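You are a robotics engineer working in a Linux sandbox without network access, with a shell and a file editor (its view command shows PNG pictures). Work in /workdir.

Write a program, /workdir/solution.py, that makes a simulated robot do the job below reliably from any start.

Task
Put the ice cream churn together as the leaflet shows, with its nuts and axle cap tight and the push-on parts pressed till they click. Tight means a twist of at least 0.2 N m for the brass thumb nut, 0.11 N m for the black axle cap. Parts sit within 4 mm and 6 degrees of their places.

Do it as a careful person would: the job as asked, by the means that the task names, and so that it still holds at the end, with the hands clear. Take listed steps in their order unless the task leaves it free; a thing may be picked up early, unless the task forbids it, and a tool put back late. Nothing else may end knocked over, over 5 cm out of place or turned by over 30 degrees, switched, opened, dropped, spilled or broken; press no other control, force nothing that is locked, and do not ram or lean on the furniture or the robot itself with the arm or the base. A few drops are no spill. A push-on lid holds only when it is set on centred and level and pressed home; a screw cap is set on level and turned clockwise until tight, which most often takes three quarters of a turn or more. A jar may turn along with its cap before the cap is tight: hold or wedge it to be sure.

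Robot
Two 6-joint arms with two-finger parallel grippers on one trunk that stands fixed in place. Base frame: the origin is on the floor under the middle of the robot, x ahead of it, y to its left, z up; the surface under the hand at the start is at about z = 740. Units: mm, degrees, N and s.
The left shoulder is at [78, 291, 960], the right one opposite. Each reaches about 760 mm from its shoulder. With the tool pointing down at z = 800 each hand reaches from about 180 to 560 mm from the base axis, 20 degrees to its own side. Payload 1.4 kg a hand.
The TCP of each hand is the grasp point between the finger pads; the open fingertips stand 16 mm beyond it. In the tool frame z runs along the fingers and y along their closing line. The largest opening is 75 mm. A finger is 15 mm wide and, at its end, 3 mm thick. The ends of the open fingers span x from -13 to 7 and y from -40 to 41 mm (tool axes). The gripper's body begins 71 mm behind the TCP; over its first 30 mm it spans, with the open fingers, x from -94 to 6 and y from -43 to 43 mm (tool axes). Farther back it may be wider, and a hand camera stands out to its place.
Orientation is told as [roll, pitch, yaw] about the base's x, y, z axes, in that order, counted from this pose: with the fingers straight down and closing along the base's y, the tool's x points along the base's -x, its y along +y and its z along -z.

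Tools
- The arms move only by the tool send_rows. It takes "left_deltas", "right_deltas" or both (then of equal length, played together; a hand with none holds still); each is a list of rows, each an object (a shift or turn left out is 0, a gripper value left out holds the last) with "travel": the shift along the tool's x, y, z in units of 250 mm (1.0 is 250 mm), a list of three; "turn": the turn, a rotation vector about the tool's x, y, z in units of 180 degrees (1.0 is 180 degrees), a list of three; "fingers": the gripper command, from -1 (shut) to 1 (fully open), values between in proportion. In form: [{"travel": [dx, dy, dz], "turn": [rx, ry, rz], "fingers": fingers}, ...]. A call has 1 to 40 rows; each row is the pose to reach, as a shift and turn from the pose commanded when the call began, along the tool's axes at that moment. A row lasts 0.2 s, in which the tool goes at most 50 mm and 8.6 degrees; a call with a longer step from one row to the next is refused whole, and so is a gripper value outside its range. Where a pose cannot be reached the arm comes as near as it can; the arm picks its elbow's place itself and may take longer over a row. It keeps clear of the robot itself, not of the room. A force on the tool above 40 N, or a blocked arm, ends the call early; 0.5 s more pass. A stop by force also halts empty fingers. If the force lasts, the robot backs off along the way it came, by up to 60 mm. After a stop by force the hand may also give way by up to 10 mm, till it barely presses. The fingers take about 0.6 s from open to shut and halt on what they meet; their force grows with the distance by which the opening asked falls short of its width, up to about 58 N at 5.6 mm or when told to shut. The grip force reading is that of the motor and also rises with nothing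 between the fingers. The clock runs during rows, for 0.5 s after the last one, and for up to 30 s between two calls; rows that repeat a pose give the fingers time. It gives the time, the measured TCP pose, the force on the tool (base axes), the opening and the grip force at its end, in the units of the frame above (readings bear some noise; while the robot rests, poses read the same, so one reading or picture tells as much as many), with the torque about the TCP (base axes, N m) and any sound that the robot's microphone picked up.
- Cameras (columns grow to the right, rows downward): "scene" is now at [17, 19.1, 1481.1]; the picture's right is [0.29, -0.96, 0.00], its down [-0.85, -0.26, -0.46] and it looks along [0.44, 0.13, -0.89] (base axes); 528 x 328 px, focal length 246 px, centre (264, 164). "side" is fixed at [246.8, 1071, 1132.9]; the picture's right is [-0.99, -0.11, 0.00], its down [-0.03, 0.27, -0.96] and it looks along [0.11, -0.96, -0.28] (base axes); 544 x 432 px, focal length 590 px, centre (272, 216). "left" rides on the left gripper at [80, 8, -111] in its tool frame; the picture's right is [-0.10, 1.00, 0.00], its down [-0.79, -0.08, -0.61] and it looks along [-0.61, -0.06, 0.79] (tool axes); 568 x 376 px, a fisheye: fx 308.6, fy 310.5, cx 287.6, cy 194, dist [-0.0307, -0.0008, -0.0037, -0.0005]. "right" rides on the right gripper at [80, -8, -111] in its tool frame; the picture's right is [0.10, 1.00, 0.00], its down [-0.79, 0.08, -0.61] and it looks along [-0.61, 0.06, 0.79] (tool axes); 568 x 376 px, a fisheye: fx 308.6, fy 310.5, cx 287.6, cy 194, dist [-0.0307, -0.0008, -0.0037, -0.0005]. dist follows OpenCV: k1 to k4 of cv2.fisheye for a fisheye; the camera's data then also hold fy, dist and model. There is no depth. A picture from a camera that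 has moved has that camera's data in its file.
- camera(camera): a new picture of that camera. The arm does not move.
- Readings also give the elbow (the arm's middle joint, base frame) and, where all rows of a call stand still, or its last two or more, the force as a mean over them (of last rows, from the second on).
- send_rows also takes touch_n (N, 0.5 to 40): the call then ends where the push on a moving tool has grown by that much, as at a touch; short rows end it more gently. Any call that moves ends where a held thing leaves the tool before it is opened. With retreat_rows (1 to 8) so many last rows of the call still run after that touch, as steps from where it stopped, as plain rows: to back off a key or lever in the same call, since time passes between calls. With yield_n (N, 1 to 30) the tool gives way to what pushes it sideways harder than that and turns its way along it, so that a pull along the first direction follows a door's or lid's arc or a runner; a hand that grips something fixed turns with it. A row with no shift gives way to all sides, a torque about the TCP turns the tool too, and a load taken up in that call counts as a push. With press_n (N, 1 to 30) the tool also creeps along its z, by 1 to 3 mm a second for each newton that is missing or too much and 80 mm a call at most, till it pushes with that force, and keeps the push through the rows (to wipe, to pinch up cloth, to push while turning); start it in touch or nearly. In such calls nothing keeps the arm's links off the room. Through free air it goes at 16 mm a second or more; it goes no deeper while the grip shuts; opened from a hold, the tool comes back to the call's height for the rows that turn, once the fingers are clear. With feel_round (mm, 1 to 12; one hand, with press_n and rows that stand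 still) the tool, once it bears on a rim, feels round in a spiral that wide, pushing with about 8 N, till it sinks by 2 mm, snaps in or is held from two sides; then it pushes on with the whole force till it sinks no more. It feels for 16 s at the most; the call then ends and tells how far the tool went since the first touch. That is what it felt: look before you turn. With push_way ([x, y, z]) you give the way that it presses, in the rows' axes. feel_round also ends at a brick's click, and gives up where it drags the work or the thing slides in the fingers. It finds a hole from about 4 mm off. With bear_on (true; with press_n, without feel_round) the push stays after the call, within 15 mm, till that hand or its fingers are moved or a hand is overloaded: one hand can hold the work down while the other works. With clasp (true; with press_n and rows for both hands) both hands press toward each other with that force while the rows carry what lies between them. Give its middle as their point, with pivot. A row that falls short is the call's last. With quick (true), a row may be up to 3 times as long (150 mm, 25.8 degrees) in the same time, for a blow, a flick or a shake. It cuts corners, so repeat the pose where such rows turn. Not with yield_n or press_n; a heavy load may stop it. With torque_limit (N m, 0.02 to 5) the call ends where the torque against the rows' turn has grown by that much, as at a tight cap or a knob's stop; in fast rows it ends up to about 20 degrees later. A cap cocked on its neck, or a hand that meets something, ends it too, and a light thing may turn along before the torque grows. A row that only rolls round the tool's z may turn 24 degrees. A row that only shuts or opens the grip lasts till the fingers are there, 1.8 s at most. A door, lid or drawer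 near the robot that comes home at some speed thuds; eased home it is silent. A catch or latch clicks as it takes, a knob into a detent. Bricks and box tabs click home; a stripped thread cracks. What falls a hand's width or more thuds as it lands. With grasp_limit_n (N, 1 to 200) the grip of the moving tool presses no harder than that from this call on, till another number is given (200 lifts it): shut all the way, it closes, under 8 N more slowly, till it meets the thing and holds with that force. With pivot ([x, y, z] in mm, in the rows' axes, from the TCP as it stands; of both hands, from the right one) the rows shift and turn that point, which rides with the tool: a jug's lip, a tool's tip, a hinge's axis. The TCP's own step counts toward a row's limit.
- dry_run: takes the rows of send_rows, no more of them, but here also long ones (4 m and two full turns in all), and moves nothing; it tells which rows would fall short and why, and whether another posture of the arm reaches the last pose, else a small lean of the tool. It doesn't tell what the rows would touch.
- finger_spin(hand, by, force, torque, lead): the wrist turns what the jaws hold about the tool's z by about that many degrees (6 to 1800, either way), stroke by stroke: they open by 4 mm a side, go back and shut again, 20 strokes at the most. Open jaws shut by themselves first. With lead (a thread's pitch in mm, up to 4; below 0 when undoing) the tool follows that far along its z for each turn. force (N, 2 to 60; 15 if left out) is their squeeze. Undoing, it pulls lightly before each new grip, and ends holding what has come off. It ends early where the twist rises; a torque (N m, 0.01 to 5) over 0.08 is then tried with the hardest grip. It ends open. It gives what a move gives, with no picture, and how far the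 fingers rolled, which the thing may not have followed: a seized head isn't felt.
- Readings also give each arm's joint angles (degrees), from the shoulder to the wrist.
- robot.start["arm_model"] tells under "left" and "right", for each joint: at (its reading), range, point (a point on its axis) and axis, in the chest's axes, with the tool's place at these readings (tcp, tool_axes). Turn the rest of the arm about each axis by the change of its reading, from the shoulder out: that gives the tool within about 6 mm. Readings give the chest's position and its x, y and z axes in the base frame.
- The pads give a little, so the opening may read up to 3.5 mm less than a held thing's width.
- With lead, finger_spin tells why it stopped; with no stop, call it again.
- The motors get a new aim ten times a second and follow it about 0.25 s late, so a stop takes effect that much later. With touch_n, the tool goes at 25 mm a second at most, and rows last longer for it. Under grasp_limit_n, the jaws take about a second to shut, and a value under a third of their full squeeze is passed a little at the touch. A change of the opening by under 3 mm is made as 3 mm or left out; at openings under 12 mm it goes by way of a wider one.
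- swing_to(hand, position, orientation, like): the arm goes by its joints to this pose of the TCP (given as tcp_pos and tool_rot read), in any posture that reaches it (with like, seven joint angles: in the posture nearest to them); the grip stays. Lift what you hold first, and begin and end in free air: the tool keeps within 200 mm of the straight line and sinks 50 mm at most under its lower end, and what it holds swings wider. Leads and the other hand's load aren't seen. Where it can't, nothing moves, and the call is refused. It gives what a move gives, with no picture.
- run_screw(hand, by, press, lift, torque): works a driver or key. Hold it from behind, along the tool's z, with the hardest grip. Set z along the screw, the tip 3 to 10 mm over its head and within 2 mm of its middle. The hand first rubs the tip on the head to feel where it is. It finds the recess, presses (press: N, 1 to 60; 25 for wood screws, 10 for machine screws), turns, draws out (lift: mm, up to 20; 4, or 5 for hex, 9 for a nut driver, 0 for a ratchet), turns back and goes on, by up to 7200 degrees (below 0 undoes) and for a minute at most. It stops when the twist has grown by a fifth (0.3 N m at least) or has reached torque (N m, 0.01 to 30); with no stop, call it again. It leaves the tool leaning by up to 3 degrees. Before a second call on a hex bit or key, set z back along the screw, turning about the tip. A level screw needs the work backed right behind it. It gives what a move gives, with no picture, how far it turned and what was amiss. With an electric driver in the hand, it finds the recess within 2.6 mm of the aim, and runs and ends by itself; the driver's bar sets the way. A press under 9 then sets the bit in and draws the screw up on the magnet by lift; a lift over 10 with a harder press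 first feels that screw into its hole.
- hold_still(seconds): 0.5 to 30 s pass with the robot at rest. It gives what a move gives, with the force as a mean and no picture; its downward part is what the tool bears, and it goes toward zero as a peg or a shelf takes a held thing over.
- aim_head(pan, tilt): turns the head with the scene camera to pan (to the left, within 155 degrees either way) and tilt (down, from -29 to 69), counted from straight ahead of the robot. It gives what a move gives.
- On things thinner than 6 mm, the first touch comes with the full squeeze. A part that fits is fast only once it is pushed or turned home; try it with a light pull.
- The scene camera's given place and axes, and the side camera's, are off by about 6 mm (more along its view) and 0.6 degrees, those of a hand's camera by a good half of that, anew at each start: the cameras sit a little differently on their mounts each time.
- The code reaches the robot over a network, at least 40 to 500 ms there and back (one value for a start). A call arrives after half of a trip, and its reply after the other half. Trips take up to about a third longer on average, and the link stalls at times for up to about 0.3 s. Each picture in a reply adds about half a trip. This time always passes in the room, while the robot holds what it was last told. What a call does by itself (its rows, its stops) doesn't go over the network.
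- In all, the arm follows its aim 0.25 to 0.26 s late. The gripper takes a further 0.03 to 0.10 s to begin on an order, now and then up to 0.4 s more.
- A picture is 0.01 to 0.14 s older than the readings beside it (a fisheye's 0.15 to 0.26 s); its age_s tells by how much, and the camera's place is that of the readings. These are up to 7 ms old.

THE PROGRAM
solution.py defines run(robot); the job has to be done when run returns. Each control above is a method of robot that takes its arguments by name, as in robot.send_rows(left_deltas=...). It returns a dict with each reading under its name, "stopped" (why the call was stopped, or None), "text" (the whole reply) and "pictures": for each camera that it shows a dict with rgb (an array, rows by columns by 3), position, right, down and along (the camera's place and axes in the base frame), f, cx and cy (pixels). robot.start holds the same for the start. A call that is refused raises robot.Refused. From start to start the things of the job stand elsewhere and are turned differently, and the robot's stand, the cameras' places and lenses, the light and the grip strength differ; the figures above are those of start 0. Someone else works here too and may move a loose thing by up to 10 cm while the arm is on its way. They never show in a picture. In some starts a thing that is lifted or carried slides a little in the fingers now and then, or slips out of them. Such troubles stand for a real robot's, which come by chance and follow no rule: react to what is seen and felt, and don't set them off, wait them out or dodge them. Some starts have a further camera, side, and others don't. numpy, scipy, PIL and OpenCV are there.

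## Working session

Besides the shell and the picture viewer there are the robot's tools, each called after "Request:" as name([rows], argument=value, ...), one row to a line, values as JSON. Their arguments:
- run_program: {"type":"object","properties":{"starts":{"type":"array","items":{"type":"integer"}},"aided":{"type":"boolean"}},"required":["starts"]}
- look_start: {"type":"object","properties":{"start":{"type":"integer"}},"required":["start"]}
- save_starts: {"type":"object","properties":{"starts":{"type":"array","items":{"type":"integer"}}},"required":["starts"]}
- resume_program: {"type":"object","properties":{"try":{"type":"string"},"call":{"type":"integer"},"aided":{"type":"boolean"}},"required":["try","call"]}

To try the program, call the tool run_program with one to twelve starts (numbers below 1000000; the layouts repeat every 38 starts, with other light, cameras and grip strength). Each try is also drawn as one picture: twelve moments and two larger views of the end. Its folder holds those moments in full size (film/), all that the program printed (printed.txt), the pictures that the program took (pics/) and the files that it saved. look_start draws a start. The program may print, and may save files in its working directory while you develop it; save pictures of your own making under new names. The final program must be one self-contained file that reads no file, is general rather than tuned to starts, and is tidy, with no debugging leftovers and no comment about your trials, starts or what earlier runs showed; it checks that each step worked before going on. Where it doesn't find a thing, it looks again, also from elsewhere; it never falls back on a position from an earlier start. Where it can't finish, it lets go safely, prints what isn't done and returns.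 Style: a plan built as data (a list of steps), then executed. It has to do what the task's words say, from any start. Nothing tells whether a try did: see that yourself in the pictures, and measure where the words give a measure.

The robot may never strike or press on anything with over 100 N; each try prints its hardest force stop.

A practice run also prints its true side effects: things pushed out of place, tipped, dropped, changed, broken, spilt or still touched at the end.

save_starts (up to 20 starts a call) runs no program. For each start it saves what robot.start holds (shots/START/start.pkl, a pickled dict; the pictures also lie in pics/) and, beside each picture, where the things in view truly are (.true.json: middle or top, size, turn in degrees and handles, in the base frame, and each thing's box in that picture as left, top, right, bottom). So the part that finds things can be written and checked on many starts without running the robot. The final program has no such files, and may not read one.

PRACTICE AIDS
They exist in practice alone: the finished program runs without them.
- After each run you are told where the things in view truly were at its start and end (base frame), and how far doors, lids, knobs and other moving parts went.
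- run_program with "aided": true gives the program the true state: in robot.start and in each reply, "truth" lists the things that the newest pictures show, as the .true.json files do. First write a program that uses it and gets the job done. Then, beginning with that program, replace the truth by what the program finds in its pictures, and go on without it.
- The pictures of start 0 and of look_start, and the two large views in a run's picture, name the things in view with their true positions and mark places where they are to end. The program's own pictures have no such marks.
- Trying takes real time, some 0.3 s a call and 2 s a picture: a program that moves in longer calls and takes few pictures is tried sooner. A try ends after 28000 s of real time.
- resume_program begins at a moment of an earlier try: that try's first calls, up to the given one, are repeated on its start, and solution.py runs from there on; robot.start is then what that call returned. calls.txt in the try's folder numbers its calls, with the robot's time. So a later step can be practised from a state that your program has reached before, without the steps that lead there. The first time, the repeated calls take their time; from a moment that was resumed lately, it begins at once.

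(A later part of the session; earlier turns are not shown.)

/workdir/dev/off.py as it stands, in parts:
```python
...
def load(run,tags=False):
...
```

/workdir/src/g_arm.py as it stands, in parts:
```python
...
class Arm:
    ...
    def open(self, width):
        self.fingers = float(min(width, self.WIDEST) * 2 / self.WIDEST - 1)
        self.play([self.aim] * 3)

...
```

```bash
cd /workdir; cat src/j_grasp.py src/k_handle.py src/l_mount.py src/m_plan.py
```

```text
# ---------------------------------------------------------------- choosing grasps

PAD = np.array([-0.5, 0, 9])
ROUND, ACROSS = tuple(range(0, 360, 15)), (0, 180)


@dataclass(frozen=True)
class Hold:
    """A way to hold a part: where the pads' ends meet it, how wide it is there, and the grip force."""
    point: tuple
    width: float
    force: float = 50
    yaws: tuple = ROUND
    tilts: range = range(-50, 55, 5)
    around: tuple = (0,)
    cost: float = 0
    roll: float = 0

    def met(self, opening):
        return max(self.width - 4, self.width / 2) < opening < self.width + 3

    def tool(self, yaw, tilt):
        """The tool's pose in the part's frame. A tilted finger holds higher, since its corner dips."""
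        return (pose(self.point) @ rx(self.roll) @ at(z=4 * abs(np.sin(np.radians(tilt))))
                @ rz(yaw) @ ry(180 - tilt) @ pose(-PAD))


HOLDS = {
    "pail": [Hold((0, 73.3, 99), 9, 58, ACROSS, range(0, 60, 5), ROUND)],
    "can": [Hold((0, 40.5, 94), 4, 50, ACROSS, range(0, 75, 5), ROUND)],
    "dasher": [Hold((0, 0, 79), 14), Hold((0, 0, 112), 8, tilts=range(0, 85, 5), cost=0.5)],
    "lid": [Hold((0, 0, 16.5), 26)],
    "bridge": [Hold((x, 0, 8.5), 54, yaws=ACROSS, cost=abs(x - 10) / 40) for x in (-10, 10, 25, 50)]
    + [Hold((36, 0, 22), 8, 58, cost=1)],
    "nut": [Hold((0, 0, 9), 26)],
    "large gear": [Hold((0, 0, 18), 20.6)],
    "small gear": [Hold((0, 0, 7.6), 24)],
    "cover": [Hold((x, 0, 12), 60, 35, ACROSS, cost=abs(x) / 20) for x in (-15, 0, 15)],
    "crank": [Hold((0, 0, 7.6), 28, yaws=tuple(yaw for yaw in ROUND if abs(wrap(yaw, 180)) < 50))],
    "cap": [Hold((0, 0, 8), 23.6)],
    "grip": [Hold((0, 0, 20), 23, tilts=range(-90, 150, 5)), Hold((0, 0, 8), 22, tilts=range(30, 150, 5), cost=1),
             Hold((0, 0, 19), 38, 20, ACROSS, range(1), range(0, 360, 3), cost=4, roll=90)],
}


@dataclass
class Grasp:
    """`tool` is the tool's pose in the part's frame; `ends` are the poses that the part may be taken to."""
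    cost: float = np.inf
    arm: Arm = None
    hold: Hold = None
    tool: np.ndarray = None
    ends: np.ndarray = None

    def __lt__(self, other):
        return self.cost < other.cost


@cache
def hold_poses(kind, hold):
    """The tool's poses in the part's frame in which the open hand clears the part."""
    around, yaw, tilt = grid(hold.around, hold.yaws, hold.tilts)
    tools = rz(around) @ hold.tool(yaw, tilt)
    balls = hand_balls(hold.width + 10)
    return tools[(SHAPES[kind].distance(apply(tools, balls[:, :3])) - balls[:, 3]).min(1) > 1.5]


def strain(arm, tools, rise):
    """How awkward it is to be at these tool poses and `rise` above them; infinite where it can't be done."""
    margin = np.minimum(*[joint_margin(arm.calibration.rough_joints(at(z=z) @ tools)) for z in (0, rise)])
    return np.where(margin > 2, 6 / np.maximum(margin, 1), np.inf) + (angle(axis(tools), -UP) / 40) ** 2


def crowding(room, arm, tools, opening, spare):
    gap = room.clearance(arm, arm.calibration.rough_joints(tools), opening, (*spare, "table"), load=False)
    return np.where(gap > 0.5, 3 / np.clip(gap, 0.5, 8), np.inf)


def cheapest(costs, surcharge, batch=40, rounds=12):
    """Cost and index of the best choice, working out the slow surcharge only where it can matter."""
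    order, best = np.argsort(costs)[:batch * rounds], (np.inf, 0)
    for some in np.split(order, range(batch, len(order), batch)):
        some = some[costs[some] < best[0] - 0.5]
        if len(some):
            best = min(best, *zip(costs[some] + surcharge(some), some))
    return best


def plan_grasp(room, thing, start, ends, rise, arms):
    """The best grasp to take a part from its start to one of the ends, coming from `rise` above it."""
    best, moving = Grasp(), room.churn if thing.mounted else [thing]
    for arm, hold in itertools.product(arms, HOLDS[thing.kind]):
        tools = hold_poses(thing.kind, hold)
        first = hold.cost + np.maximum(strain(arm, start @ tools, 12), strain(arm, start @ tools @ at(z=-32), 0))
        for back in (0, 32):
            tools, first = tools[first < np.inf], first[first < np.inf]
            if len(tools):
                first += crowding(room, arm, start @ tools @ at(z=-back), hold.width + 16, [thing]) / 2
        tools, first = tools[first < np.inf], first[first < np.inf]
        if len(tools):
            lasts = (ends @ tools[:, None]).reshape(-1, 4, 4)
            cost, choice = cheapest(np.repeat(first, len(ends)) + 2 * strain(arm, lasts, rise),
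                                    lambda some: crowding(room, arm, lasts[some], hold.width + 8, moving))
            best = min(best, Grasp(cost, arm, hold, tools[choice // len(ends)], ends))
    return best


def resting(kind, rests):
    """Poses of a part that rests these ways up on the table, with its middle over the origin."""
    rests = rests @ pose(-SHAPES[kind].centre)
    return at(z=TABLE - apply(rests, SHAPES[kind].hull)[..., 2].min(-1)) @ rests


def free_spots(room, thing):
    """A few places on the bare table where a part can wait, within easy reach of either arm or both."""
    spots = room.spots[::5, ::5].reshape(-1, 3)
    reach = norm(thing.shape.hull[:, :2] - thing.shape.centre[:2]).max()
    spots = spots[room.bare_around(spots) > reach + 25]
    gap = np.min([other.distance(spots + z * UP) for other in room.others(thing) for z in (BOARD + 5, BOARD + 115)], 0)
    spots, gap = spots[gap > reach + 25], gap[gap > reach + 25] - reach
    far = np.array([abs(norm(spots[:, :2] - arm.base) - 400) + np.maximum(130 - gap, 0) for arm in room.arms])
    return spots[np.unique([cost.argmin() for cost in (*far, far.max(0))])] if len(spots) else spots


def plan_move(room, thing, seats, rise, arms):
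    """The grasp that takes a part to its seat or, where that is awkward, to a place from where it is easy."""
    best = direct = plan_grasp(room, thing, thing.pose, seats, rise, arms)
    least = direct.cost - 1
    if least < 6.5:
        return best
    rests = rz(np.arange(0, PERIODS[thing.kind], 45))
    if thing.pose[2, 2] < 0.7:
        rests = np.r_[rests, rz(np.arange(0, 360, 45)) @ LYING]
    for spot, rest in itertools.product(free_spots(room, thing), resting(thing.kind, rests)):
        place = pose(spot) @ rest
        ends = place @ rz(np.arange(0, 360, 15 if PERIODS[thing.kind] < 90 else PERIODS[thing.kind]))
        onward = plan_grasp(room, thing, place, seats, rise, room.arms).cost
        if onward < least:
            first = plan_grasp(room, thing, thing.pose, ends, 15, arms)
            if first.cost / 2 + onward < least:
                best, least = first, first.cost / 2 + onward
    return best


def pail_trouble(room, places):
    """How hard it would be to work on the pail at these poses."""
    loose, cost = [thing for thing in room.things if not thing.mounted], 0
    for arm in room.arms:
        out = origin(places)[..., :2] - arm.base
        crosswise = np.sin(np.radians(heading(out) - heading(axis(places, 0)))) ** 2
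        share = sum(np.sign(thing.middle[1]) == arm.side for thing in loose if thing.kind in HOLDS) / 8
        cost = cost + share * (np.maximum(norm(out) - 420, 0) / 50) ** 2 * (1 + crosswise)
    for thing in loose:
        gap = norm(origin(places)[..., None, :2] - apply(thing.pose, thing.shape.hull[::9])[:, :2]).min(-1)
        cost = cost + (np.maximum(165 - gap, 0) / 35) ** 2
    return cost + (np.maximum(300 - origin(places)[..., 0], 0) / 30) ** 2


def better_pail_place(room):
    """A pose to which the pail is worth dragging across the bare table, or None."""
    start = level(room.mounted("pail").pose)
    shifts = np.c_[*grid(range(-200, 50, 10), range(-200, 200, 10), 0)]
    ways = origin(start) + np.linspace(0 * shifts, shifts, 8)
    room_left = [room.bare_around(ways) - 85]
    room_left += [thing.distance(ways + 15 * UP) - (115 if thing.shape.radius > 60 else 85) for thing in room.others(*room.churn)]
    shifts = shifts[np.all([left >= np.minimum(left[0] - 1, 0) for left in room_left], (0, 1))]
    which, spin = grid(range(len(shifts)), range(-60, 61, 15))
    places = pose(shifts[which]) @ start @ rz(spin)
    costs = pail_trouble(room, places) + norm(shifts[which]) / 80 + abs(spin) / 90
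    return places[costs.argmin()] if costs.min() < pail_trouble(room, start) - 1.5 else None


def plan_stroke(room, thing, place):
    """The arm, and the tool's poses every 3 degrees in the part's frame, for the best clockwise stroke."""
    hold, best = HOLDS[thing.kind][0], (0, None, None)
    for arm, tilt in itertools.product(room.arms, range(-10, 55, 5)):
        tools = hold.tool(np.arange(540, 0, -3), tilt)
        good = np.min([joint_margin(arm.calibration.rough_joints(at(z=z) @ place @ tools)) for z in (0, 30)], 0) > 6
        if good.any():
            good[good] = crowding(room, arm, place @ tools[good], hold.width + 12, [thing]) < np.inf
        for ok, run in itertools.groupby(range(len(tools)), good.__getitem__):
            run = list(run)
            run = run[max(len(run) - 61, 0) // 2:][:61]
            if ok and len(run) > 6 and len(run) / (1 + abs(tilt) / 30) > best[0]:
                best = len(run) / (1 + abs(tilt) / 30), arm, tools[run]
    if not best[0]:
        raise Trouble(f"no hand can turn the {thing.kind}")
    return best[1:]


# ---------------------------------------------------------------- picking up and putting down

FIXED = (0.01,) * 6
SEATED = (2, 2, 1, 0.3, 0.3, 2)
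IN_HAND = (1.5, 0.3, 1.5, 1.5, 3, 2)


def marks_of(thing):
    points = thing.shape.outline(thing.shape.centre + 300 * thing.pose[2, :3] + 1)[0]
    return apply(thing.pose, points[::len(points) // 20 + 1])


def seek_out(room, arm, thing, like):
    """Finds a part, or the churn, near where it was last seen, and returns close views of it.
    Where it has gone, looks again from farther off."""
    group, extra = room.churn if thing.mounted else [thing], 0
    for _ in range(5):
        middle, reach = thing.middle, thing.shape.radius + 70 + extra
        views = room.look_at(arm, marks_of(thing), 150 + thing.shape.radius + extra, 3, like)
        rests = RESTS if extra and not thing.mounted else RESTS[[round(angle(axis(thing.pose), UP) / 90)]]
        found = search(Chart(views, middle - reach, middle + reach), thing.kind, room.others(*group), rests, [thing.pose])
        if not found or found.match < GOOD_MATCH:
            if extra > 150:
                break
            extra += 100
            continue
        if thing.mounted and dot(axis(found.pose, 0), axis(thing.pose, 0)) < 0:
            found.pose = found.pose @ rz(180)
        shift = found.pose @ inv(thing.pose)
        for member in group:
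            member.pose = shift @ member.pose
        if not extra and norm(thing.middle - middle) < 25:
            return views
        extra = 0
    raise Trouble(f"the {thing.kind} is not where it was")


def inspect(room, arm, thing, like):
    views = seek_out(room, arm, thing, like)
    thing.expect_at_rest(1)
    adjust(views, [thing], (2, 1.5, 1.5), room.things)
    return views


def inspect_churn(room, arm):
    views = seek_out(room, arm, room.mounted("pail"), arm.q)
    for thing in room.churn:
        thing.expect(level(thing.pose), SEATED)
    adjust(views, room.churn, (4, 3, 2, 1.5), room.things)
    return views


def take_hold(room, thing, grasp, views):
    """Brings the open fingers to a part, with a last look from close by, and shuts them on it."""
    arm, group = grasp.arm, room.churn if thing.mounted else [thing]
    arm.open(grasp.hold.width + 16)
    room.go(arm, arm.joints(thing.pose @ grasp.tool @ at(z=-32)), rest=3)
    view, match = arm.look(), thing.match
    adjust(views + [view], group, (4, 2, 1.5), room.things)
    check = Thing(thing.kind, thing.pose)
    adjust([view], [check], (1.5,), room.others(thing), steady=True)
    if check.sightings > 30 and check.match < 0.4 * match:
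        raise Trouble(f"the {thing.kind} has moved")
    arm.steer_by(view)
    tool = thing.pose @ grasp.tool
    arm.slide(tool, 0.2)
    arm.settle(tool, PAD, 0.6, tries=3)
    if norm(apply(arm.tool, PAD) - apply(tool, PAD)) > 4.5:
        raise Trouble(f"the fingers did not get to the {thing.kind}")
    arm.shut(grasp.hold.force)
    if not grasp.hold.met(arm.opening):
        raise Trouble(f"the fingers missed the {thing.kind}")


def pick(room, thing, grasp, views):
    arm = grasp.arm
    take_hold(room, thing, grasp, views)
    off = (apply(inv(arm.tool) @ thing.pose @ grasp.tool, PAD) - PAD) * [1, 0, 1]
    arm.held, thing.holder, thing.hold, thing.farther = thing, arm, grasp.hold, 0
    thing.pose = pose(off) @ inv(grasp.tool)
    thing.expect(thing.pose, IN_HAND, grasp.tool @ pose(PAD))
    middle = thing.middle
    adjust([arm.look()], [thing], (6, 4, 3, 2, 1.5), steady=True)
    ray = unit(thing.middle - origin(arm.calibration.mount))
    thing.farther = np.clip(dot(thing.middle - middle, ray), -3.5, 3.5)
    thing.pose = pose(-thing.farther * ray) @ thing.pose
    thing.expect(thing.pose, IN_HAND, thing.frame)
    room.rise(arm)


def follow(room, thing, view):
    """Measures a held part again, since it may have slid in the fingers."""
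    if not thing.hold.met(view.opening):
        raise Trouble(f"the {thing.kind} has slipped")
    match, start = thing.match, thing.pose
    adjust([view], [thing], (3, 2, 1.5), room.things, steady=True)
    if thing.match < 0.75 * match:
        x, z, tilt = grid(np.arange(-12, 13, 1.5), np.arange(-12, 13, 1.5), range(-30, 31, 4))
        poses = pose(PAD) @ at(x, 0, z) @ ry(tilt) @ pose(-PAD) @ start
        found = [(1.15 * thing.match, thing.pose)]
        for thing.pose in best_apart(poses, edge_score([view], thing.kind, view.tool @ poses), 5, 2):
            adjust([view], [thing], (4, 3, 2, 1.5), room.things, steady=True)
            found.append((thing.match, thing.pose))
        thing.match, thing.pose = max(found, key=lambda pair: pair[0])


def release(room, arm):
    """Eases off, opens the fingers and lifts them clear."""
    arm.relax()
    if thing := arm.held:
        thing.pose, thing.holder, arm.held = arm.tool @ thing.pose, None, None
    arm.open(arm.opening + 12)
    room.rise(arm)


def easiest(room, arm, ends, rise):
    """Which of the ends the held part is best taken to."""
    tools = ends @ inv(arm.held.pose)
    gaps = room.clearance(arm, arm.calibration.rough_joints(tools), arm.opening + 8, ["table"], load=False)
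    margin = np.minimum(*[joint_margin(arm.calibration.rough_joints(at(z=z) @ tools)) for z in (0, rise)])
    merit = np.minimum(margin, 3 * (gaps + 2))
    if merit.max() <= 0:
        raise Trouble(f"the {arm.held.kind} sits badly in the fingers")
    return merit.argmax()


def put_down(room, arm, ends):
    """Sets the held part on the table."""
    thing = arm.held
    end = ends[easiest(room, arm, ends, 15)]
    room.go(arm, arm.joints(at(z=22) @ end @ inv(thing.pose)), rest=3)
    follow(room, thing, arm.look())
    arm.slide(end @ inv(thing.pose), 0.1)
    arm.bear(1.5)
    release(room, arm)


def fetch(room, thing, step):
    """Takes a part in a grasp that can set it on its seat, by way of the table if need be."""
    seats = step.seats(room)
    for _ in range(4):
        grasp = plan_move(room, thing, seats, step.rise, room.arms)
        arm = grasp.arm or min(room.arms, key=lambda arm: norm(arm.base - thing.middle[:2]))
        room.make_way(arm)
        arm.open(Arm.WIDEST)
        views = inspect(room, arm, thing, arm.joints(thing.pose @ grasp.tool) if grasp.arm else arm.q)
        grasp = plan_move(room, thing, seats, step.rise, [arm])
        if grasp.arm:
            pick(room, thing, grasp, views)
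            if grasp.ends is seats:
                return
            put_down(room, arm, grasp.ends)
    raise Trouble(f"no hand can take the {thing.kind} to its place")


def draw_near(room):
    """Drags the pail to where the hands can work on it, if it stands badly."""
    pail, goal = room.mounted("pail"), better_pail_place(room)
    if goal is None or not (arm := plan_grasp(room, pail, pail.pose, goal[None], 20, room.arms).arm):
        return
    room.make_way(arm)
    start, views = pail.middle, inspect_churn(room, arm)
    grasp = plan_grasp(room, pail, pail.pose, goal[None], 20, [arm])
    if norm(pail.middle - start) > 10 or not grasp.arm:
        raise Trouble("the pail has moved")
    take_hold(room, pail, grasp, views)
    tool = inv(pail.pose) @ arm.tool
    goal[2, 3] = pail.pose[2, 3]
    arm.lead(arm.joints(pail.pose @ twist(np.linspace(0, untwist(inv(pail.pose) @ goal), 12)[1:]) @ tool), 0.12)
    for _ in range(4):
        if norm(origin(arm.tool @ inv(tool)) - origin(goal)) > 10:
            arm.glide(arm.aim + 0.6 * (arm.joints(goal @ tool) - arm.q), 0.1)
    shift = level(arm.tool @ inv(tool)) @ inv(level(pail.pose))
    shift[2, 3] = 0
    for thing in room.churn:
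        thing.pose = shift @ thing.pose
    release(room, arm)
    inspect_churn(room, arm)


# ---------------------------------------------------------------- putting parts together

def align(room, arm, step, reaches=(3, 2, 1.5)):
    """Measures in a new picture where the hand stands to the churn. Tells whether the churn was there."""
    kinds = {"pail", "bridge", *(gate.on for gate in step.gates)}
    guides = [thing for thing in room.churn if thing.kind in kinds]
    view = arm.look()
    view.scatter = 3 * View.SCATTER
    if arm.held:
        follow(room, arm.held, view)
    for thing in guides:
        thing.expect(thing.pose, FIXED)
    adjust([view], guides, reaches, room.things)
    if np.average([t.match for t in guides], weights=[t.sightings + 1 for t in guides]) < 0.2:
        raise Trouble("the churn is not where it was")
    arm.steer_by(view)


def bell(off, spread):
    return np.exp(-0.5 * (off / spread) ** 2)


class Fitting:
    """Guides a held part onto the churn."""

    HOVER = 6.0

    def __init__(self, room, arm, step):
        self.room, self.arm, self.step, self.part = room, arm, step, arm.held
        self.choose_yaw()

    def choose_yaw(self):
        self.yaw = rz(self.step.yaws[easiest(self.room, self.arm, self.step.seats(self.room), self.step.rise)])

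    def tool(self, place, height=0.0):
        return place @ at(z=height) @ self.yaw @ inv(self.part.pose)

    def offset(self, place):
        """The part's x, y, z and yaw, counted from a place."""
        return untwist(inv(place) @ self.arm.tool @ self.part.pose @ inv(self.yaw))[[0, 1, 2, 5]]

    def approach(self):
        place = self.step.gates[-1].place(self.room)
        self.room.go(self.arm, self.arm.joints(self.tool(place, self.step.rise - self.step.depth)), rest=3)
        align(self.room, self.arm, self.step, (6, 4, 3, 2, 1.5))

    def lower(self, place, height):
        for _ in range(8):
            above = self.offset(place)[2]
            self.arm.slide(self.tool(place, max(height, above - 25)), 0.12)
            if above < height + 25:
                return
        raise Trouble(f"the {self.part.kind} is stuck")

    def poke(self, place):
        """Lowers the part lightly at a place, by the shoulder alone, and measures where it gets to."""
        arm = self.arm
        shoulder = np.degrees(1 / (norm(origin(place)[:2] - arm.base) - 20))
        if (sunk := self.HOVER - self.offset(place)[2]) > 3:
            arm.relax()
            arm.lead(arm.q - sunk * shoulder * np.eye(6)[1], 0.1)
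        arm.settle(self.tool(place), origin(self.part.pose), 0.4, self.HOVER * shoulder, tries=5)
        arm.lead(arm.q + (self.offset(place)[2] + 3.5) * shoulder * np.eye(6)[1], 0.04)
        arm.bear(2.5)
        align(self.room, arm, self.step)

    def seek(self, gate):
        """Pokes till the part sinks through the gate, and returns the place where it did. Each poke tells
        something of how far the measurements are out, which is most along the camera's ray."""
        place, rng = gate.place(self.room), self.room.rng
        ray = rotate(inv(place) @ self.arm.tool, unit(self.part.middle - origin(self.arm.calibration.mount)))
        errors = rng.standard_t(5, (4000, 4)) * [0.6, 0.6, 0.4, 0.25] + rng.standard_t(5, (4000, 1)) * [*ray, 0]
        belief = np.full(len(errors), 1 / len(errors))

        def fits(off, blur):
            miss = np.hypot(norm(off[..., :2]), gate.lever * np.radians(off[..., 3]))
            return (1 + np.tanh((gate.play - miss) / blur)) / 2

        for count in range(25):
            aims = -errors[rng.choice(len(errors), 80, p=belief)]
            x, y, _, yaw = aims[(fits(aims[:, None] + errors, 0.8) @ belief).argmax()]
            if self.step.torque and not count:
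                x += gate.play + 3  # A touch beside the hole gives the height of the peg's top.
            self.poke(place @ at(x, y) @ rz(yaw * bool(gate.lever)))
            off = self.offset(place)
            z, entered = off[2] + errors[:, 2], 0.01 + 0.8 * fits(off + errors, 0.6)
            inside = entered * bell(z - np.clip(z, -gate.travel, -min(gate.travel, 4)), 0.6)
            outside = (1 - entered) * np.maximum(bell(z, 0.6), 0.05 * (z > 0))
            if belief @ inside > 30 * belief @ outside:
                return place @ at(*off[:2]) @ rz(off[3])
            belief *= inside + outside + 1e-4
            belief /= belief.sum()
        raise Trouble(f"the {self.part.kind} does not go on")

    def push_home(self, place, clicks):
        for force in range(4, 32 if self.step.click else 11, 3):
            self.arm.bear(force)
            if self.step.click and self.arm.clicks > clicks:
                return
        if self.step.click:
            raise Trouble(f"the {self.part.kind} did not click")
        self.arm.bear(2)
        align(self.room, self.arm, self.step, (4, 3, 2, 1.5))
        if self.offset(place)[2] + self.step.depth > 2.5:
            raise Trouble(f"the {self.part.kind} did not go home")

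    def run(self):
        clicks = self.arm.clicks
        self.approach()
        for gate in self.step.gates:
            self.lower(gate.place(self.room), self.HOVER)
            place = self.seek(gate)
        if not self.step.torque:
            if self.offset(place)[2] + self.step.depth > 6:
                self.lower(place, 2 - self.step.depth)
            self.push_home(place, clicks)
        self.part.mounted = True
        release(self.room, self.arm)


def stroke(arm, place, tools, twists, torque):
    """Turns a gripped nut or cap through one stroke, in small steps once it takes up load.
    Adds to the twists that were felt. Returns the degrees turned and whether it is tight."""
    way, done = arm.joints(place @ tools), 0
    while done < len(way) - 1:
        loaded = max(twists[-4:]) - np.median(twists) > 0.09
        ahead = min(done + (1 if loaded else 4), len(way) - 1)
        press = arm.effort(origin(place), -(7 if loaded else 3) * UP)
        arm.glide(way[ahead] + arm.lag(np.sign(way[ahead] - way[done])) + press, 0.6)
        twists.append(arm.reply[arm.name + "_moment"][2])
        done = ahead
        if min(twists[-2:]) - np.median(twists) > 1.3 * torque + 0.02:
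            return 3 * done, True
    return 3 * done, False


def tighten(room, part, step):
    """Screws a nut or cap down, stroke by stroke, till it is tight."""
    seat, hold, twists = step.seats(room)[0], HOLDS[part.kind][0], [0.06] * 9
    arm, tools = plan_stroke(room, part, seat)
    room.make_way(arm)
    arm.open(hold.width + 12)
    room.go(arm, arm.joints(seat @ at(z=30) @ tools[0]), rest=3)
    height = part.pose[2, 3] - seat[2, 3]
    for _ in range(round(10 * 120 / len(tools))):
        align(room, arm, step, (5, 3, 2, 1.5))
        part.pose = seat @ at(z=max(height, 0))
        arm.slide(part.pose @ tools[0], 0.2)
        arm.settle(part.pose @ tools[0], PAD, 1, tries=2)
        arm.shut(hold.force)
        if not hold.met(arm.opening):
            raise Trouble(f"the fingers missed the {part.kind}")
        turned, tight = stroke(arm, part.pose, tools, twists, step.torque)
        height -= step.pitch * turned / 360
        if tight:
            return release(room, arm)
        arm.relax()
        arm.open(hold.width + 12)
        arm.lead(arm.joints(part.pose @ tools[::6][::-1]), rest=2)
    raise Trouble(f"the {part.kind} does not get tight")


def check_seat(room, part, step):
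    """Looks the churn over and makes sure that the part sits where it should."""
    arm = max(room.arms, key=lambda arm: norm(arm.q - Arm.PARKED))
    arm.open(Arm.WIDEST)
    inspect_churn(room, arm)
    if norm(origin(part.pose) - origin(step.seats(room)[0])) > 3.5:
        raise Trouble(f"the {part.kind} is not on its seat")


# ---------------------------------------------------------------- the plan

@dataclass(frozen=True)
class Gate:
    """The top of a peg or a hole, at `x` and `z` on a mounted part. A part that comes within `play`
    of its middle slides on by `travel`. Where its yaw counts too, that acts on this `lever`."""
    on: str
    x: float
    z: float
    play: float
    travel: float
    lever: float = 0

    def place(self, room):
        return level(room.mounted(self.on).pose @ at(self.x, 0, self.z))


@dataclass(frozen=True)
class Step:
    """A part comes from `rise` above its seat, passes the gates and sits `depth` below the last one.
    Then it may have to `click`, or to be screwed down a thread of this `pitch` to a `torque` (N m)."""
    part: str
    gates: list
    depth: float
    rise: float
    yaws: tuple = ROUND
    click: bool = False
    pitch: float = 0
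    torque: float = 0

    def seats(self, room):
        return self.gates[-1].place(room) @ at(z=-self.depth) @ rz(self.yaws)


PLAN = [
    Step("can", [Gate("pail", 0, 13.8, 2, 3.8)], depth=3.8, rise=112),
    Step("dasher", [Gate("can", 0, 100, 1.5, 96)], depth=96, rise=108),
    Step("lid", [Gate("dasher", 0, 138.6, 1, 42), Gate("can", 0, 100, 1.5, 6)], depth=6, rise=60),
    Step("bridge", [Gate("pail", 0, 150, 1, 20, lever=90)], depth=20, rise=34, yaws=ACROSS),
    Step("nut", [Gate("pail", 90, 150, 0.9, 4.5)], depth=12, rise=25, pitch=1.25, torque=0.2),
    Step("nut", [Gate("pail", -90, 150, 0.9, 4.5)], depth=12, rise=25, pitch=1.25, torque=0.2),
    Step("small gear", [Gate("dasher", 0, 138.6, 0.9, 7)], depth=10.6, rise=23, click=True),
    Step("large gear", [Gate("bridge", 36, 49.6, 0.9, 37)], depth=37.6, rise=50),
    Step("cover", [Gate("bridge", 22, 12, 1.2, 3, lever=40)], depth=4, rise=52, yaws=(0,), click=True),
    Step("crank", [Gate("bridge", 36, 40, 0.9, 9)], depth=12, rise=33, yaws=(-90,), click=True),
    Step("cap", [Gate("bridge", 36, 49.6, 0.9, 4.6)], depth=8.6, rise=21, pitch=1, torque=0.11),
    Step("grip", [Gate("crank", 60, 24, 0.9, 11)], depth=14, rise=26, click=True),
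]
ATTEMPTS = 6


def recover(room):
    """After a trouble: lets go of all but a part that is still well held, lifts the hand and looks again."""
    for arm in room.arms:
        if norm(arm.q - Arm.PARKED) > 5:
            part = arm.held
            if part and not part.mounted and part.hold.met(arm.opening):
                arm.relax()
                room.rise(arm)
            else:
                release(room, arm)
                if part and not part.mounted:
                    part.pose = at(*part.middle[:2]) @ resting(part.kind, UPRIGHT)
            inspect_churn(room, arm)


def carry_out(room, step, part):
    if not part.mounted:
        if not part.holder:
            draw_near(room)
            fetch(room, part, step)
        Fitting(room, part.holder, step).run()
    if step.torque:
        tighten(room, part, step)
    check_seat(room, part, step)


def persist(room, step):
    """Carries a step out, recovering from troubles and trying again."""
    part = next(thing for thing in room.things if thing.kind == step.part and not thing.mounted)
    for attempt in range(ATTEMPTS):
        try:
            if attempt:
                recover(room)
            return carry_out(room, step, part)
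        except Trouble as trouble:
            print(f"{step.part}: {trouble}")
    raise Trouble(f"the {step.part} could not be fitted")


def run(robot):
    room, left = Room(robot), list(PLAN)
    try:
        survey(room)
        while left:
            persist(room, left[0])
            left.pop(0)
        print("The churn is put together.")
    except Trouble as trouble:
        print(f"Stopped: {trouble}. Not done: {', '.join(step.part for step in left)}.")
    room.make_way()
```

View /workdir/start0/pics/000_scene.png

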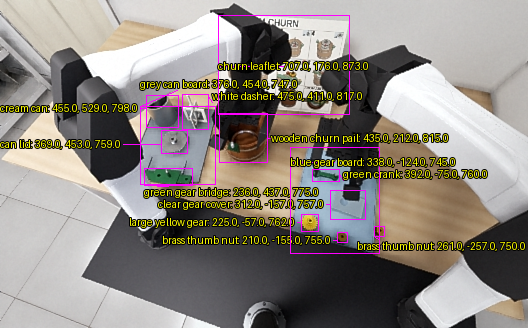

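```bash
cd /workdir; cat dev/x1.py dev/x2.py dev/offh.py dev/plays.py dev/fits.py dev/said.py dev/ed.py; ls runs | tail -30; python3 - <<'E'
import json
d=json.load(open('/workdir/shots/0/pics/000_scene.true.json')) if __import__('os').path.exists('/workdir/shots/0/pics/000_scene.true.json') else None
print(str(d)[:3000])
E
```

```text
def get(room,kind,i=0): return [t for t in room.things if t.kind==kind][i]
def odd(arm): return [l for l in arm.reply['text'].split('\n') if not l.startswith(('left_','right_','time','chest','left joints','right joints'))]
def take(room,th,ends,rise):
    g=plan_grasp(room,th,th.pose,ends,rise,room.arms)
    for a in room.arms:
        if a is not g.arm and norm(a.q-Arm.PARKED)>5: room.go(a,Arm.PARKED)
    g.arm.open(75)
    for i in range(3):
        try: V=inspect(room,g.arm,th,g.arm.joints(th.pose@g.tool)); break
        except Trouble as e: print(e)
    print('##',th.kind,round(th.match,2),origin(th.pose),angle(axis(th.pose),UP).round(1))
    g=plan_grasp(room,th,th.pose,ends,rise,[g.arm]); print(' grasp',g.arm.name,round(g.cost,1),angle(axis(g.tool),-UP).round(),g.arm.joints(th.pose@g.tool).round())
    pick(room,th,g,V); return g.arm
def put(room,th,parent,rel,yaws,enter,rise,marks,fitted,force=6,tag=None,let=True):
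    arm=take(room,th,parent.pose@rel@rz(yaws),rise); tag=tag or th.kind.replace(' ','_')
    tools=parent.pose@rel@rz(yaws)@inv(th.pose)
    c=strain(arm,tools,rise)+crowding(room,arm,tools,th.hold.width+8,(th,'table')); rel=rel@rz(yaws[c.argmin()]); th.rel=rel; th.parent=parent
    goal=lambda z: parent.pose@rel@at(z=z)@inv(th.pose)
    V=room.look_at(arm,apply(parent.pose,marks),180+th.shape.radius*1.2,3,arm.joints(goal(rise)))
    for t in fitted: t.expect(t.pose,(3,3,1,.3,.3,2))
    adjust(V,[th]+fitted,(5,3,2,1.5),room.things); print(' seen',[(t.kind,round(t.match,2),origin(t.pose)) for t in [th]+fitted])
    room.go(arm,arm.joints(goal(rise))); arm.slide(goal(enter+5),.2)
    for i in range(2):
        arm.settle(goal(enter+1),origin(th.pose),.5,.55,3); arm.play([arm.aim]); V.append(arm.look()); e=untwist(inv(parent.pose@rel)@arm.tool@th.pose)
        adjust(V,[th]+fitted,(3,2,1.5),room.things); arm.drift=V[-1].tool@inv(arm.tool)@arm.drift
        print(' hover',e,untwist(inv(parent.pose@rel)@arm.tool@th.pose))
    arm.settle(goal(enter),origin(th.pose),.4,.55); room.V=V; save('over_'+tag,room)
    show(arm,'set'); arm.move(arm.q+[0,1.1,0,0,0,0],.04); show(arm,'poke')
    for i in range(5):
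        if where(arm)[2]<enter-2.5: break
        arm.move(arm.q-[0,.9,0,0,0,0],.1); arm.settle(goal(enter),origin(th.pose),.4,.55);  arm.move(arm.q+[0,1.3,0,0,0,0],.04); show(arm,'poke')
    while where(arm)[2]>8:
        z=where(arm)[2]; arm.slide(goal(max(3,z-25)),.1); show(arm,'down')
        if where(arm)[2]>z-3: break
    for f in range(3,force+1,3): push(arm,f); print('   F%d'%f,where(arm)[2].round(1),arm.reply[arm.name+'_contact_force'][2],*odd(arm),end='')
    print()
    arm.glide(arm.q+arm.lag(0),.2); show(arm,'relaxed'); save('held_'+tag,room)
    if let: letgo(room,arm,tag)
def letgo(room,arm,tag):
    th=arm.held; release(room,arm); arm.play([arm.aim]*2); arm.look(); truth(arm.robot,th.kind.split()[-1],'pail'); save(tag,room)
def where(arm): th=arm.held; return untwist(inv(th.parent.pose@th.rel)@arm.tool@th.pose)
def push(arm,f): arm.glide(arm.q+arm.lag(0)+arm.effort(origin(arm.tool@arm.held.pose),-f*UP),.1,2)
def show(arm,tag): print('  ',tag,where(arm).round(1),arm.reply[arm.name+'_contact_force'],arm.opening,*odd(arm))
def ringmarks(r,z,x=0): return apply(at(x,0,z)@rz(np.arange(0,360,30)),r*X)
R=np.arange(0,360,15.)
def best_stroke(room,arm,th,place):
    yaws=np.arange(360,-360,-5.); best=(0,)
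    for tilt in range(-20,60,5):
        g=pose(th.hold.point)@ry(180-tilt)@pose(-PAD); tools=place@rz(yaws)@g; q=arm.calibration.rough_joints(tools)
        ok=(joint_margin(q)>4)&(room.clearance(arm,q,th.hold.width+10,(th,),False)>1)
        run=0
        for i,o in enumerate(ok):
            run=run+1 if o else 0
            if min(run,37)-abs(tilt)/10>best[0]: best=(min(run,37)-abs(tilt)/10,g,yaws[i-min(run,37)+1],yaws[i],tilt)
    return best[1:]
def screw(room,arm,n,grip=15,lim=.3,chunk=30):
    th=arm.held; place=th.parent.pose@th.rel; z=where(arm)[2]+1; arm.open(th.hold.width+10); arm.held=th.holder=None; th.pose=place@at(z=z)
    g,a,b,tilt=best_stroke(room,arm,th,place); print('stroke',a,b,tilt)
    arm.slide(at(z=20)@arm.tool); room.go(arm,arm.joints(place@at(z=z+20)@rz(a)@g))
    for k in range(n):
        T=lambda y: place@at(z=z)@rz(y)@g
        arm.slide(T(a),.2); arm.look(); t=[t for t in arm.robot.truth if t['name'].endswith(th.kind) and norm(t['centre'][:2]-origin(place)[:2])<20][0]; p=[t for t in arm.robot.truth if t['name'].endswith('pail')][0]
        print(t['centre'],t['yaw'],t['tilt'],p['centre'][:2],p['yaw'],end=' '); z=t['foot_top_z'][0]-origin(place)[2]+1
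        arm.shut(grip); done=False
        for y in np.arange(a,b+1,-chunk):
            Q=arm.joints(T(np.linspace(y,max(y-chunk,b),5))); arm.glide(Q[1:]+arm.lag(np.sign(np.diff(Q,axis=0)))+arm.effort(origin(place),-3*UP),.7)
            m=-arm.reply[arm.name+'_moment'][2]; print('%d/%d'%(-100*m,17.5*(arm.aim-arm.q)[5]),*odd(arm),end=' ')
            if -m>lim: done=True; break
        print(); arm.glide(arm.q+arm.lag(0)); arm.open(th.hold.width+10)
        if done: break
        arm.move(arm.joints(T(np.linspace(b,a,12))))
    arm.slide(at(z=25)@arm.tool); arm.look(); truth(arm.robot,th.kind,'pail'); th.pose=place
def stir(arm,r,f,turns=2.5,n=30):
    t=np.linspace(0,1,n+1); rad=r*np.interp(t,(0,.85,1),(0,1,0)); tool=arm.tool
    Q=arm.joints(pose(rad[:,None]*axis(rz(360*turns*t),0))@tool); Q+=arm.q-Q[0]; d=np.diff(Q,axis=0)
    return arm.play(Q[1:]+arm.lag(np.clip(d/.05,-1,1))+arm.effort(origin(tool@arm.held.pose),-f*UP))
def run(robot):
    robot=Spy(robot); room=restore('/workdir/runs/020_start29/over_nut.pkl',robot); arm=room.arms[1]; th=arm.held
    adjust(room.V,[th],(3,2,1.5),room.things,steady=True); print(origin(th.pose))
    goal=lambda z,o: pose(o)@th.parent.pose@th.rel@at(z=z)@inv(th.pose)
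    for mode,r,a in [(m,r,a) for m in 'sf' for r,a in ((0,0),(1.5,0),(1.5,180),(2.5,90),(2.5,270),(3.5,45),(3.5,225),(6,135))]:
        o=r*axis(rz(a),0); arm.slide(goal(19,o),.2); arm.settle(goal(12,o),origin(th.pose),.4,.55,4); s=where(arm)[:3]
        arm.move(arm.q+[0,1.1,0,0,0,0],.04); p=where(arm)[:3]; push(arm,4); z1=where(arm)[2]; said=''
        if mode=='s': stir(arm,4,4)
        else:
            arm.read(robot.send_rows(right_deltas=[{}]*2,press_n=8,feel_round=5,push_way=list(-arm.tool[2,:3]))); said=odd(arm); arm.rebase()
        push(arm,4); print(mode,r,a,s.round(1),p.round(1),z1.round(1),where(arm)[:3].round(1),arm.reply['right_contact_force'][2],str(said)[:200])
    arm.slide(goal(19,0*X),.2,3); adjust([arm.look()],[th],(4,3,2,1.5),room.things,steady=True); print(origin(th.pose))
import os; os.environ["OPENBLAS_NUM_THREADS"]="1"
import sys; sys.path.insert(0,'/workdir'); sys.path.insert(0,'/workdir/dev')
from build import text
OFFLINE=1
exec(text()); exec(open('/workdir/dev/hooks.py').read())
from mont import mont
import glob
def dots(v,uv,box=None,k=2.5,col=(255,0,255),gamma=1,im=None):
    l,t,r,b=box or (0,0,568,376)
    if im is None: im=cv2.resize((255*(v.rgb[t:b,l:r]/255)**gamma).astype(np.uint8),None,fx=k,fy=k,interpolation=cv2.INTER_CUBIC)
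    for p in (uv-[l,t]+.5)*k-.5: cv2.circle(im,tuple((p*16).round().astype(int)),10,col,-1,cv2.LINE_AA,4)
    return im
def crop(v,th,T,size=300,show=True,pad=1.25,gamma=.7):
    pl=th.seen_from(v); c=apply(pl,th.shape.centre); r=int(np.clip(310*th.shape.radius*pad/norm(c),10,180)); u=np.clip(v.project(c).round().astype(int),[r,r],[568-r,376-r])
    uv=[v.project(apply(t.seen_from(v),t.shape.outline(origin(inv(t.seen_from(v))))[0])) for t in T if t.holder in(None,v.arm)] if show else []
    return dots(v,np.concatenate(uv+[np.zeros((0,2))]),(u[0]-r,u[1]-r,u[0]+r,u[1]+r),size/2/r,gamma=gamma)
import pickle,sys,glob,numpy as np
np.set_printoptions(precision=2,suppress=True,linewidth=220,floatmode='fixed',sign=' ')
def loadall(f):
    o=[]; f=open(f,'rb')
    while 1:
        try: o.append(pickle.load(f))
        except EOFError: return o
if __name__=='__main__':
    L=loadall(glob.glob(f'/workdir/runs/{sys.argv[1]}*')[0]+'/plays.pkl'); a,b=int(sys.argv[2]),int(sys.argv[3]); last={}
    for e in L:
        p=last.get(e['h'],e); last[e['h']]=e
        if a<=e['n']<=b: print(e['n'],e['h'][0],[x for x in e['by'] if x not in('glide','move')][0][:6].ljust(6),'%2d'%e['rows'],'dq',np.clip(e['q']-p['q'],-9,9),'lag',e['aim']-e['q'],*([e['tool'][:3,3].round(1),e['opening']] if len(sys.argv)>4 else []))
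from off import *
from plays import loadall
import json
from PIL import Image
def rundir(r): return glob.glob(f'/workdir/runs/{r}*')[0]
def pics(run):
    """camera call number -> picture dict"""
    d=rundir(run); calls=[int(l.split()[0]) for l in open(d+'/calls.txt') if l.split()[-1]=='camera']
    fs=sorted([f for f in glob.glob(d+'/pics/*.png') if not os.path.basename(f).startswith('000_')],key=lambda f:int(os.path.basename(f).split('_')[0]))
    return dict(zip(calls[::-1],fs[::-1]))
def getfit(f,P):
    arms={}; V=[]
    for v in f['views']:
        if v['n'] not in P: continue
        a=arms.setdefault(v['h'],A()); a.name=v['h']; a.side=SIDES[a.name]; a.calibration=Calibration(a.side,*v['cal']); a.q=v['q']; a.swing=v['swing']; a.opening=v['opening']
        p=json.load(open(P[v['n']][:-4]+'.json')); p['rgb']=np.array(Image.open(P[v['n']]).convert('RGB'))
        w=View(a,p); w.nudge=v['nudge']; w.place(); w.truth=v['truth']; w.n=v['n']; V.append(w)
    T=[]
    for t in f['things']:
        th=Thing(t['kind'],t['pose']); th.holder=t['holder'] and arms.get(t['holder'],A()); th.fit=t['fit']; th.match=t['match']; th.expect(*t['prior']); T.append(th)
    return V,T
def crop(v,th,T,size=300,show=True,pad=1.25,gamma=.7):
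    pl=th.seen_from(v); c=apply(pl,th.shape.centre); r=int(np.clip(310*th.shape.radius*pad/norm(c),10,180)); u=np.clip(v.project(c).round().astype(int),[r,r],[568-r,376-r])
    uv=[v.project(apply(t.seen_from(v),t.shape.outline(origin(inv(t.seen_from(v))))[0])) for t in T if t.holder in(None,v.arm)] if show else []
    return dots(v,np.concatenate(uv+[np.zeros((0,2))]),(u[0]-r,u[1]-r,u[0]+r,u[1]+r),size/2/r,gamma=gamma)
if __name__=='__main__':
    P=pics(sys.argv[1]); F=loadall(rundir(sys.argv[1])+'/fits.pkl')
    if len(sys.argv)==2:
        for i,f in enumerate(F): print(i,f['by'],[v['n'] for v in f['views']],[(t['kind'],round(float(t['match']),2)) for t in f['things'] if t['fit']])
    else:
        ims=[]
        for a in sys.argv[2:]:
            i,*r=a.split(':'); V,T=getfit(F[int(i)],P); T=[t for t in T if t.fit]
            for v in (V if not r or not r[0] else [V[int(r[0])]]): ims+=[crop(v,T[0],T,224,s,float(r[1]) if r[1:] else 1.25) for s in (0,1)]
        mont(ims,'/workdir/v/a.png',6)
from plays import *
for e in loadall(glob.glob(f'/workdir/runs/{sys.argv[1]}*')[0]+'/plays.pkl'):
    o=[l for l in e['text'].split('\n') if not l.startswith(('left_','right_','time','chest','left joints','right joints'))]
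    if o: print(e['n'],o)
def sub(f,a,b):
    f='/workdir/'+f; s=open(f).read(); assert s.count(a)>=1,(f,a); open(f,'w').write(s.replace(a,b,1))
def between(f,a,b,new):
    f='/workdir/'+f; s=open(f).read(); i=s.index(a); j=s.index(b,i+1) if b else len(s); open(f,'w').write(s[:i]+new+s[j:])
012_start42
012_start43
012_start44
012_start45
012_start46
012_start47
012_start48
012_start49
012_start50
012_start51
013_start29
014_start24
014_start29
014_start5
015_start29
016_start29
017_start29
018_start29
019_start29
020_start29
021_start29
022_start29
023_start29
024_start29
025_start29
026_start29
027_start29
028_start29
029_start29
030_start29
{'time_s': 0.0, 'things': [{'name': 'wooden churn pail', 'centre': [435.0, 212.0, 815.0], 'size': [204.0, 156.0, 150.0], 'yaw': 180.0, 'tilt': 0, 'foot_top_z': [740.0, 890.0], 'box': [219, 113, 267, 162]}, {'name': 'cream can', 'centre': [455.0, 529.0, 798.0], 'size': [84.0, 84.0, 100.0], 'yaw': -80.0, 'tilt': 0, 'foot_top_z': [748.0, 848.0], 'box': [146, 95, 178, 127]}, {'name': 'white dasher', 'centre': [475.0, 411.0, 817.0], 'size': [74.0, 74.0, 139.0], 'yaw': -80.0, 'tilt': 0, 'foot_top_z': [748.0, 887.0], 'box': [182, 94, 208, 129]}, {'name': 'can lid', 'centre': [369.0, 453.0, 759.0], 'size': [90.0, 90.0, 22.0], 'yaw': -80.0, 'tilt': 0, 'foot_top_z': [748.0, 770.0], 'box': [161, 130, 187, 153]}, {'name': 'green gear bridge', 'centre': [236.0, 437.0, 775.0], 'size': [206.0, 54.0, 50.0], 'yaw': -81.0, 'tilt': 9, 'foot_top_z': [746.0, 804.0], 'box': [144, 168, 192, 185]}, {'name': 'large yellow gear', 'centre': [225.0, -57.0, 762.0], 'size': [44.0, 44.0, 28.0], 'yaw': -121.0, 'tilt': 0, 'foot_top_z': [748.0, 776.0], 'box': [301, 214, 318, 231]}, {'name': 'brass thumb nut', 'centre': [210.0, -155.0, 755.0], 'size': [27.0, 27.0, 15.0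], 'yaw': -62.0, 'tilt': 0, 'foot_top_z': [748.0, 763.0], 'box': [337, 232, 347, 242]}, {'name': 'brass thumb nut', 'centre': [261.0, -257.0, 750.0], 'size': [27.0, 27.0, 15.0], 'yaw': -64.0, 'tilt': 25, 'foot_top_z': [736.0, 764.0], 'box': [374, 226, 384, 236]}, {'name': 'small orange gear', 'centre': [453.0, -222.0, 753.0], 'size': [24.0, 24.0, 10.0], 'yaw': 143.0, 'tilt': 0, 'foot_top_z': [748.0, 758.0]}, {'name': 'clear gear cover', 'centre': [312.0, -157.0, 757.0], 'size': [90.0, 60.0, 19.0], 'yaw': 85.0, 'tilt': 0, 'foot_top_z': [748.0, 767.0], 'box': [330, 190, 365, 219]}, {'name': 'green crank', 'centre': [392.0, -75.0, 760.0], 'size': [28.0, 85.0, 25.0], 'yaw': 2.0, 'tilt': 0, 'foot_top_z': [748.0, 773.0], 'box': [312, 169, 339, 181]}, {'name': 'black axle cap', 'centre': [395.0, -182.0, 756.0], 'size': [24.0, 24.0, 16.0], 'yaw': -88.0, 'tilt': 0, 'foot_top_z': [748.0, 764.0]}, {'name': 'red crank grip', 'centre': [594.0, -170.0, 752.0], 'size': [24.0, 24.0, 38.0], 'yaw': -159.0, 'tilt': 88, 'foot_top_z': [739.0, 764.0]}, {'name': 'blue gear board', 'centre': [338.0, -124.0, 745.0], 'size': [240.0, 300.0, 11.0], 'yaw': -88.0, 'tilt': 0, 'foot_top_z': [740.0, 751.0], 'box': [290, 147, 379, 253]}, {'name': 'grey can board', 'centre': [376.0, 454.0, 747.0], 'size': [240.0, 300.0, 15.0], 'yaw': -80.0, 'tilt': 0, 'foot_top_z': [740.0, 755.0], 'box': [140, 106, 215, 184]}, {'name': 'churn leaflet', 'centre': [707.0, 176.0, 873.0], 'size': [420.0, 193.0, 265.0], 'yaw': -79.0, 'tilt': 0, 'foot_top_z': [740.0, 1005.0], 'box': [218, 15, 349, 114]}]}
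```

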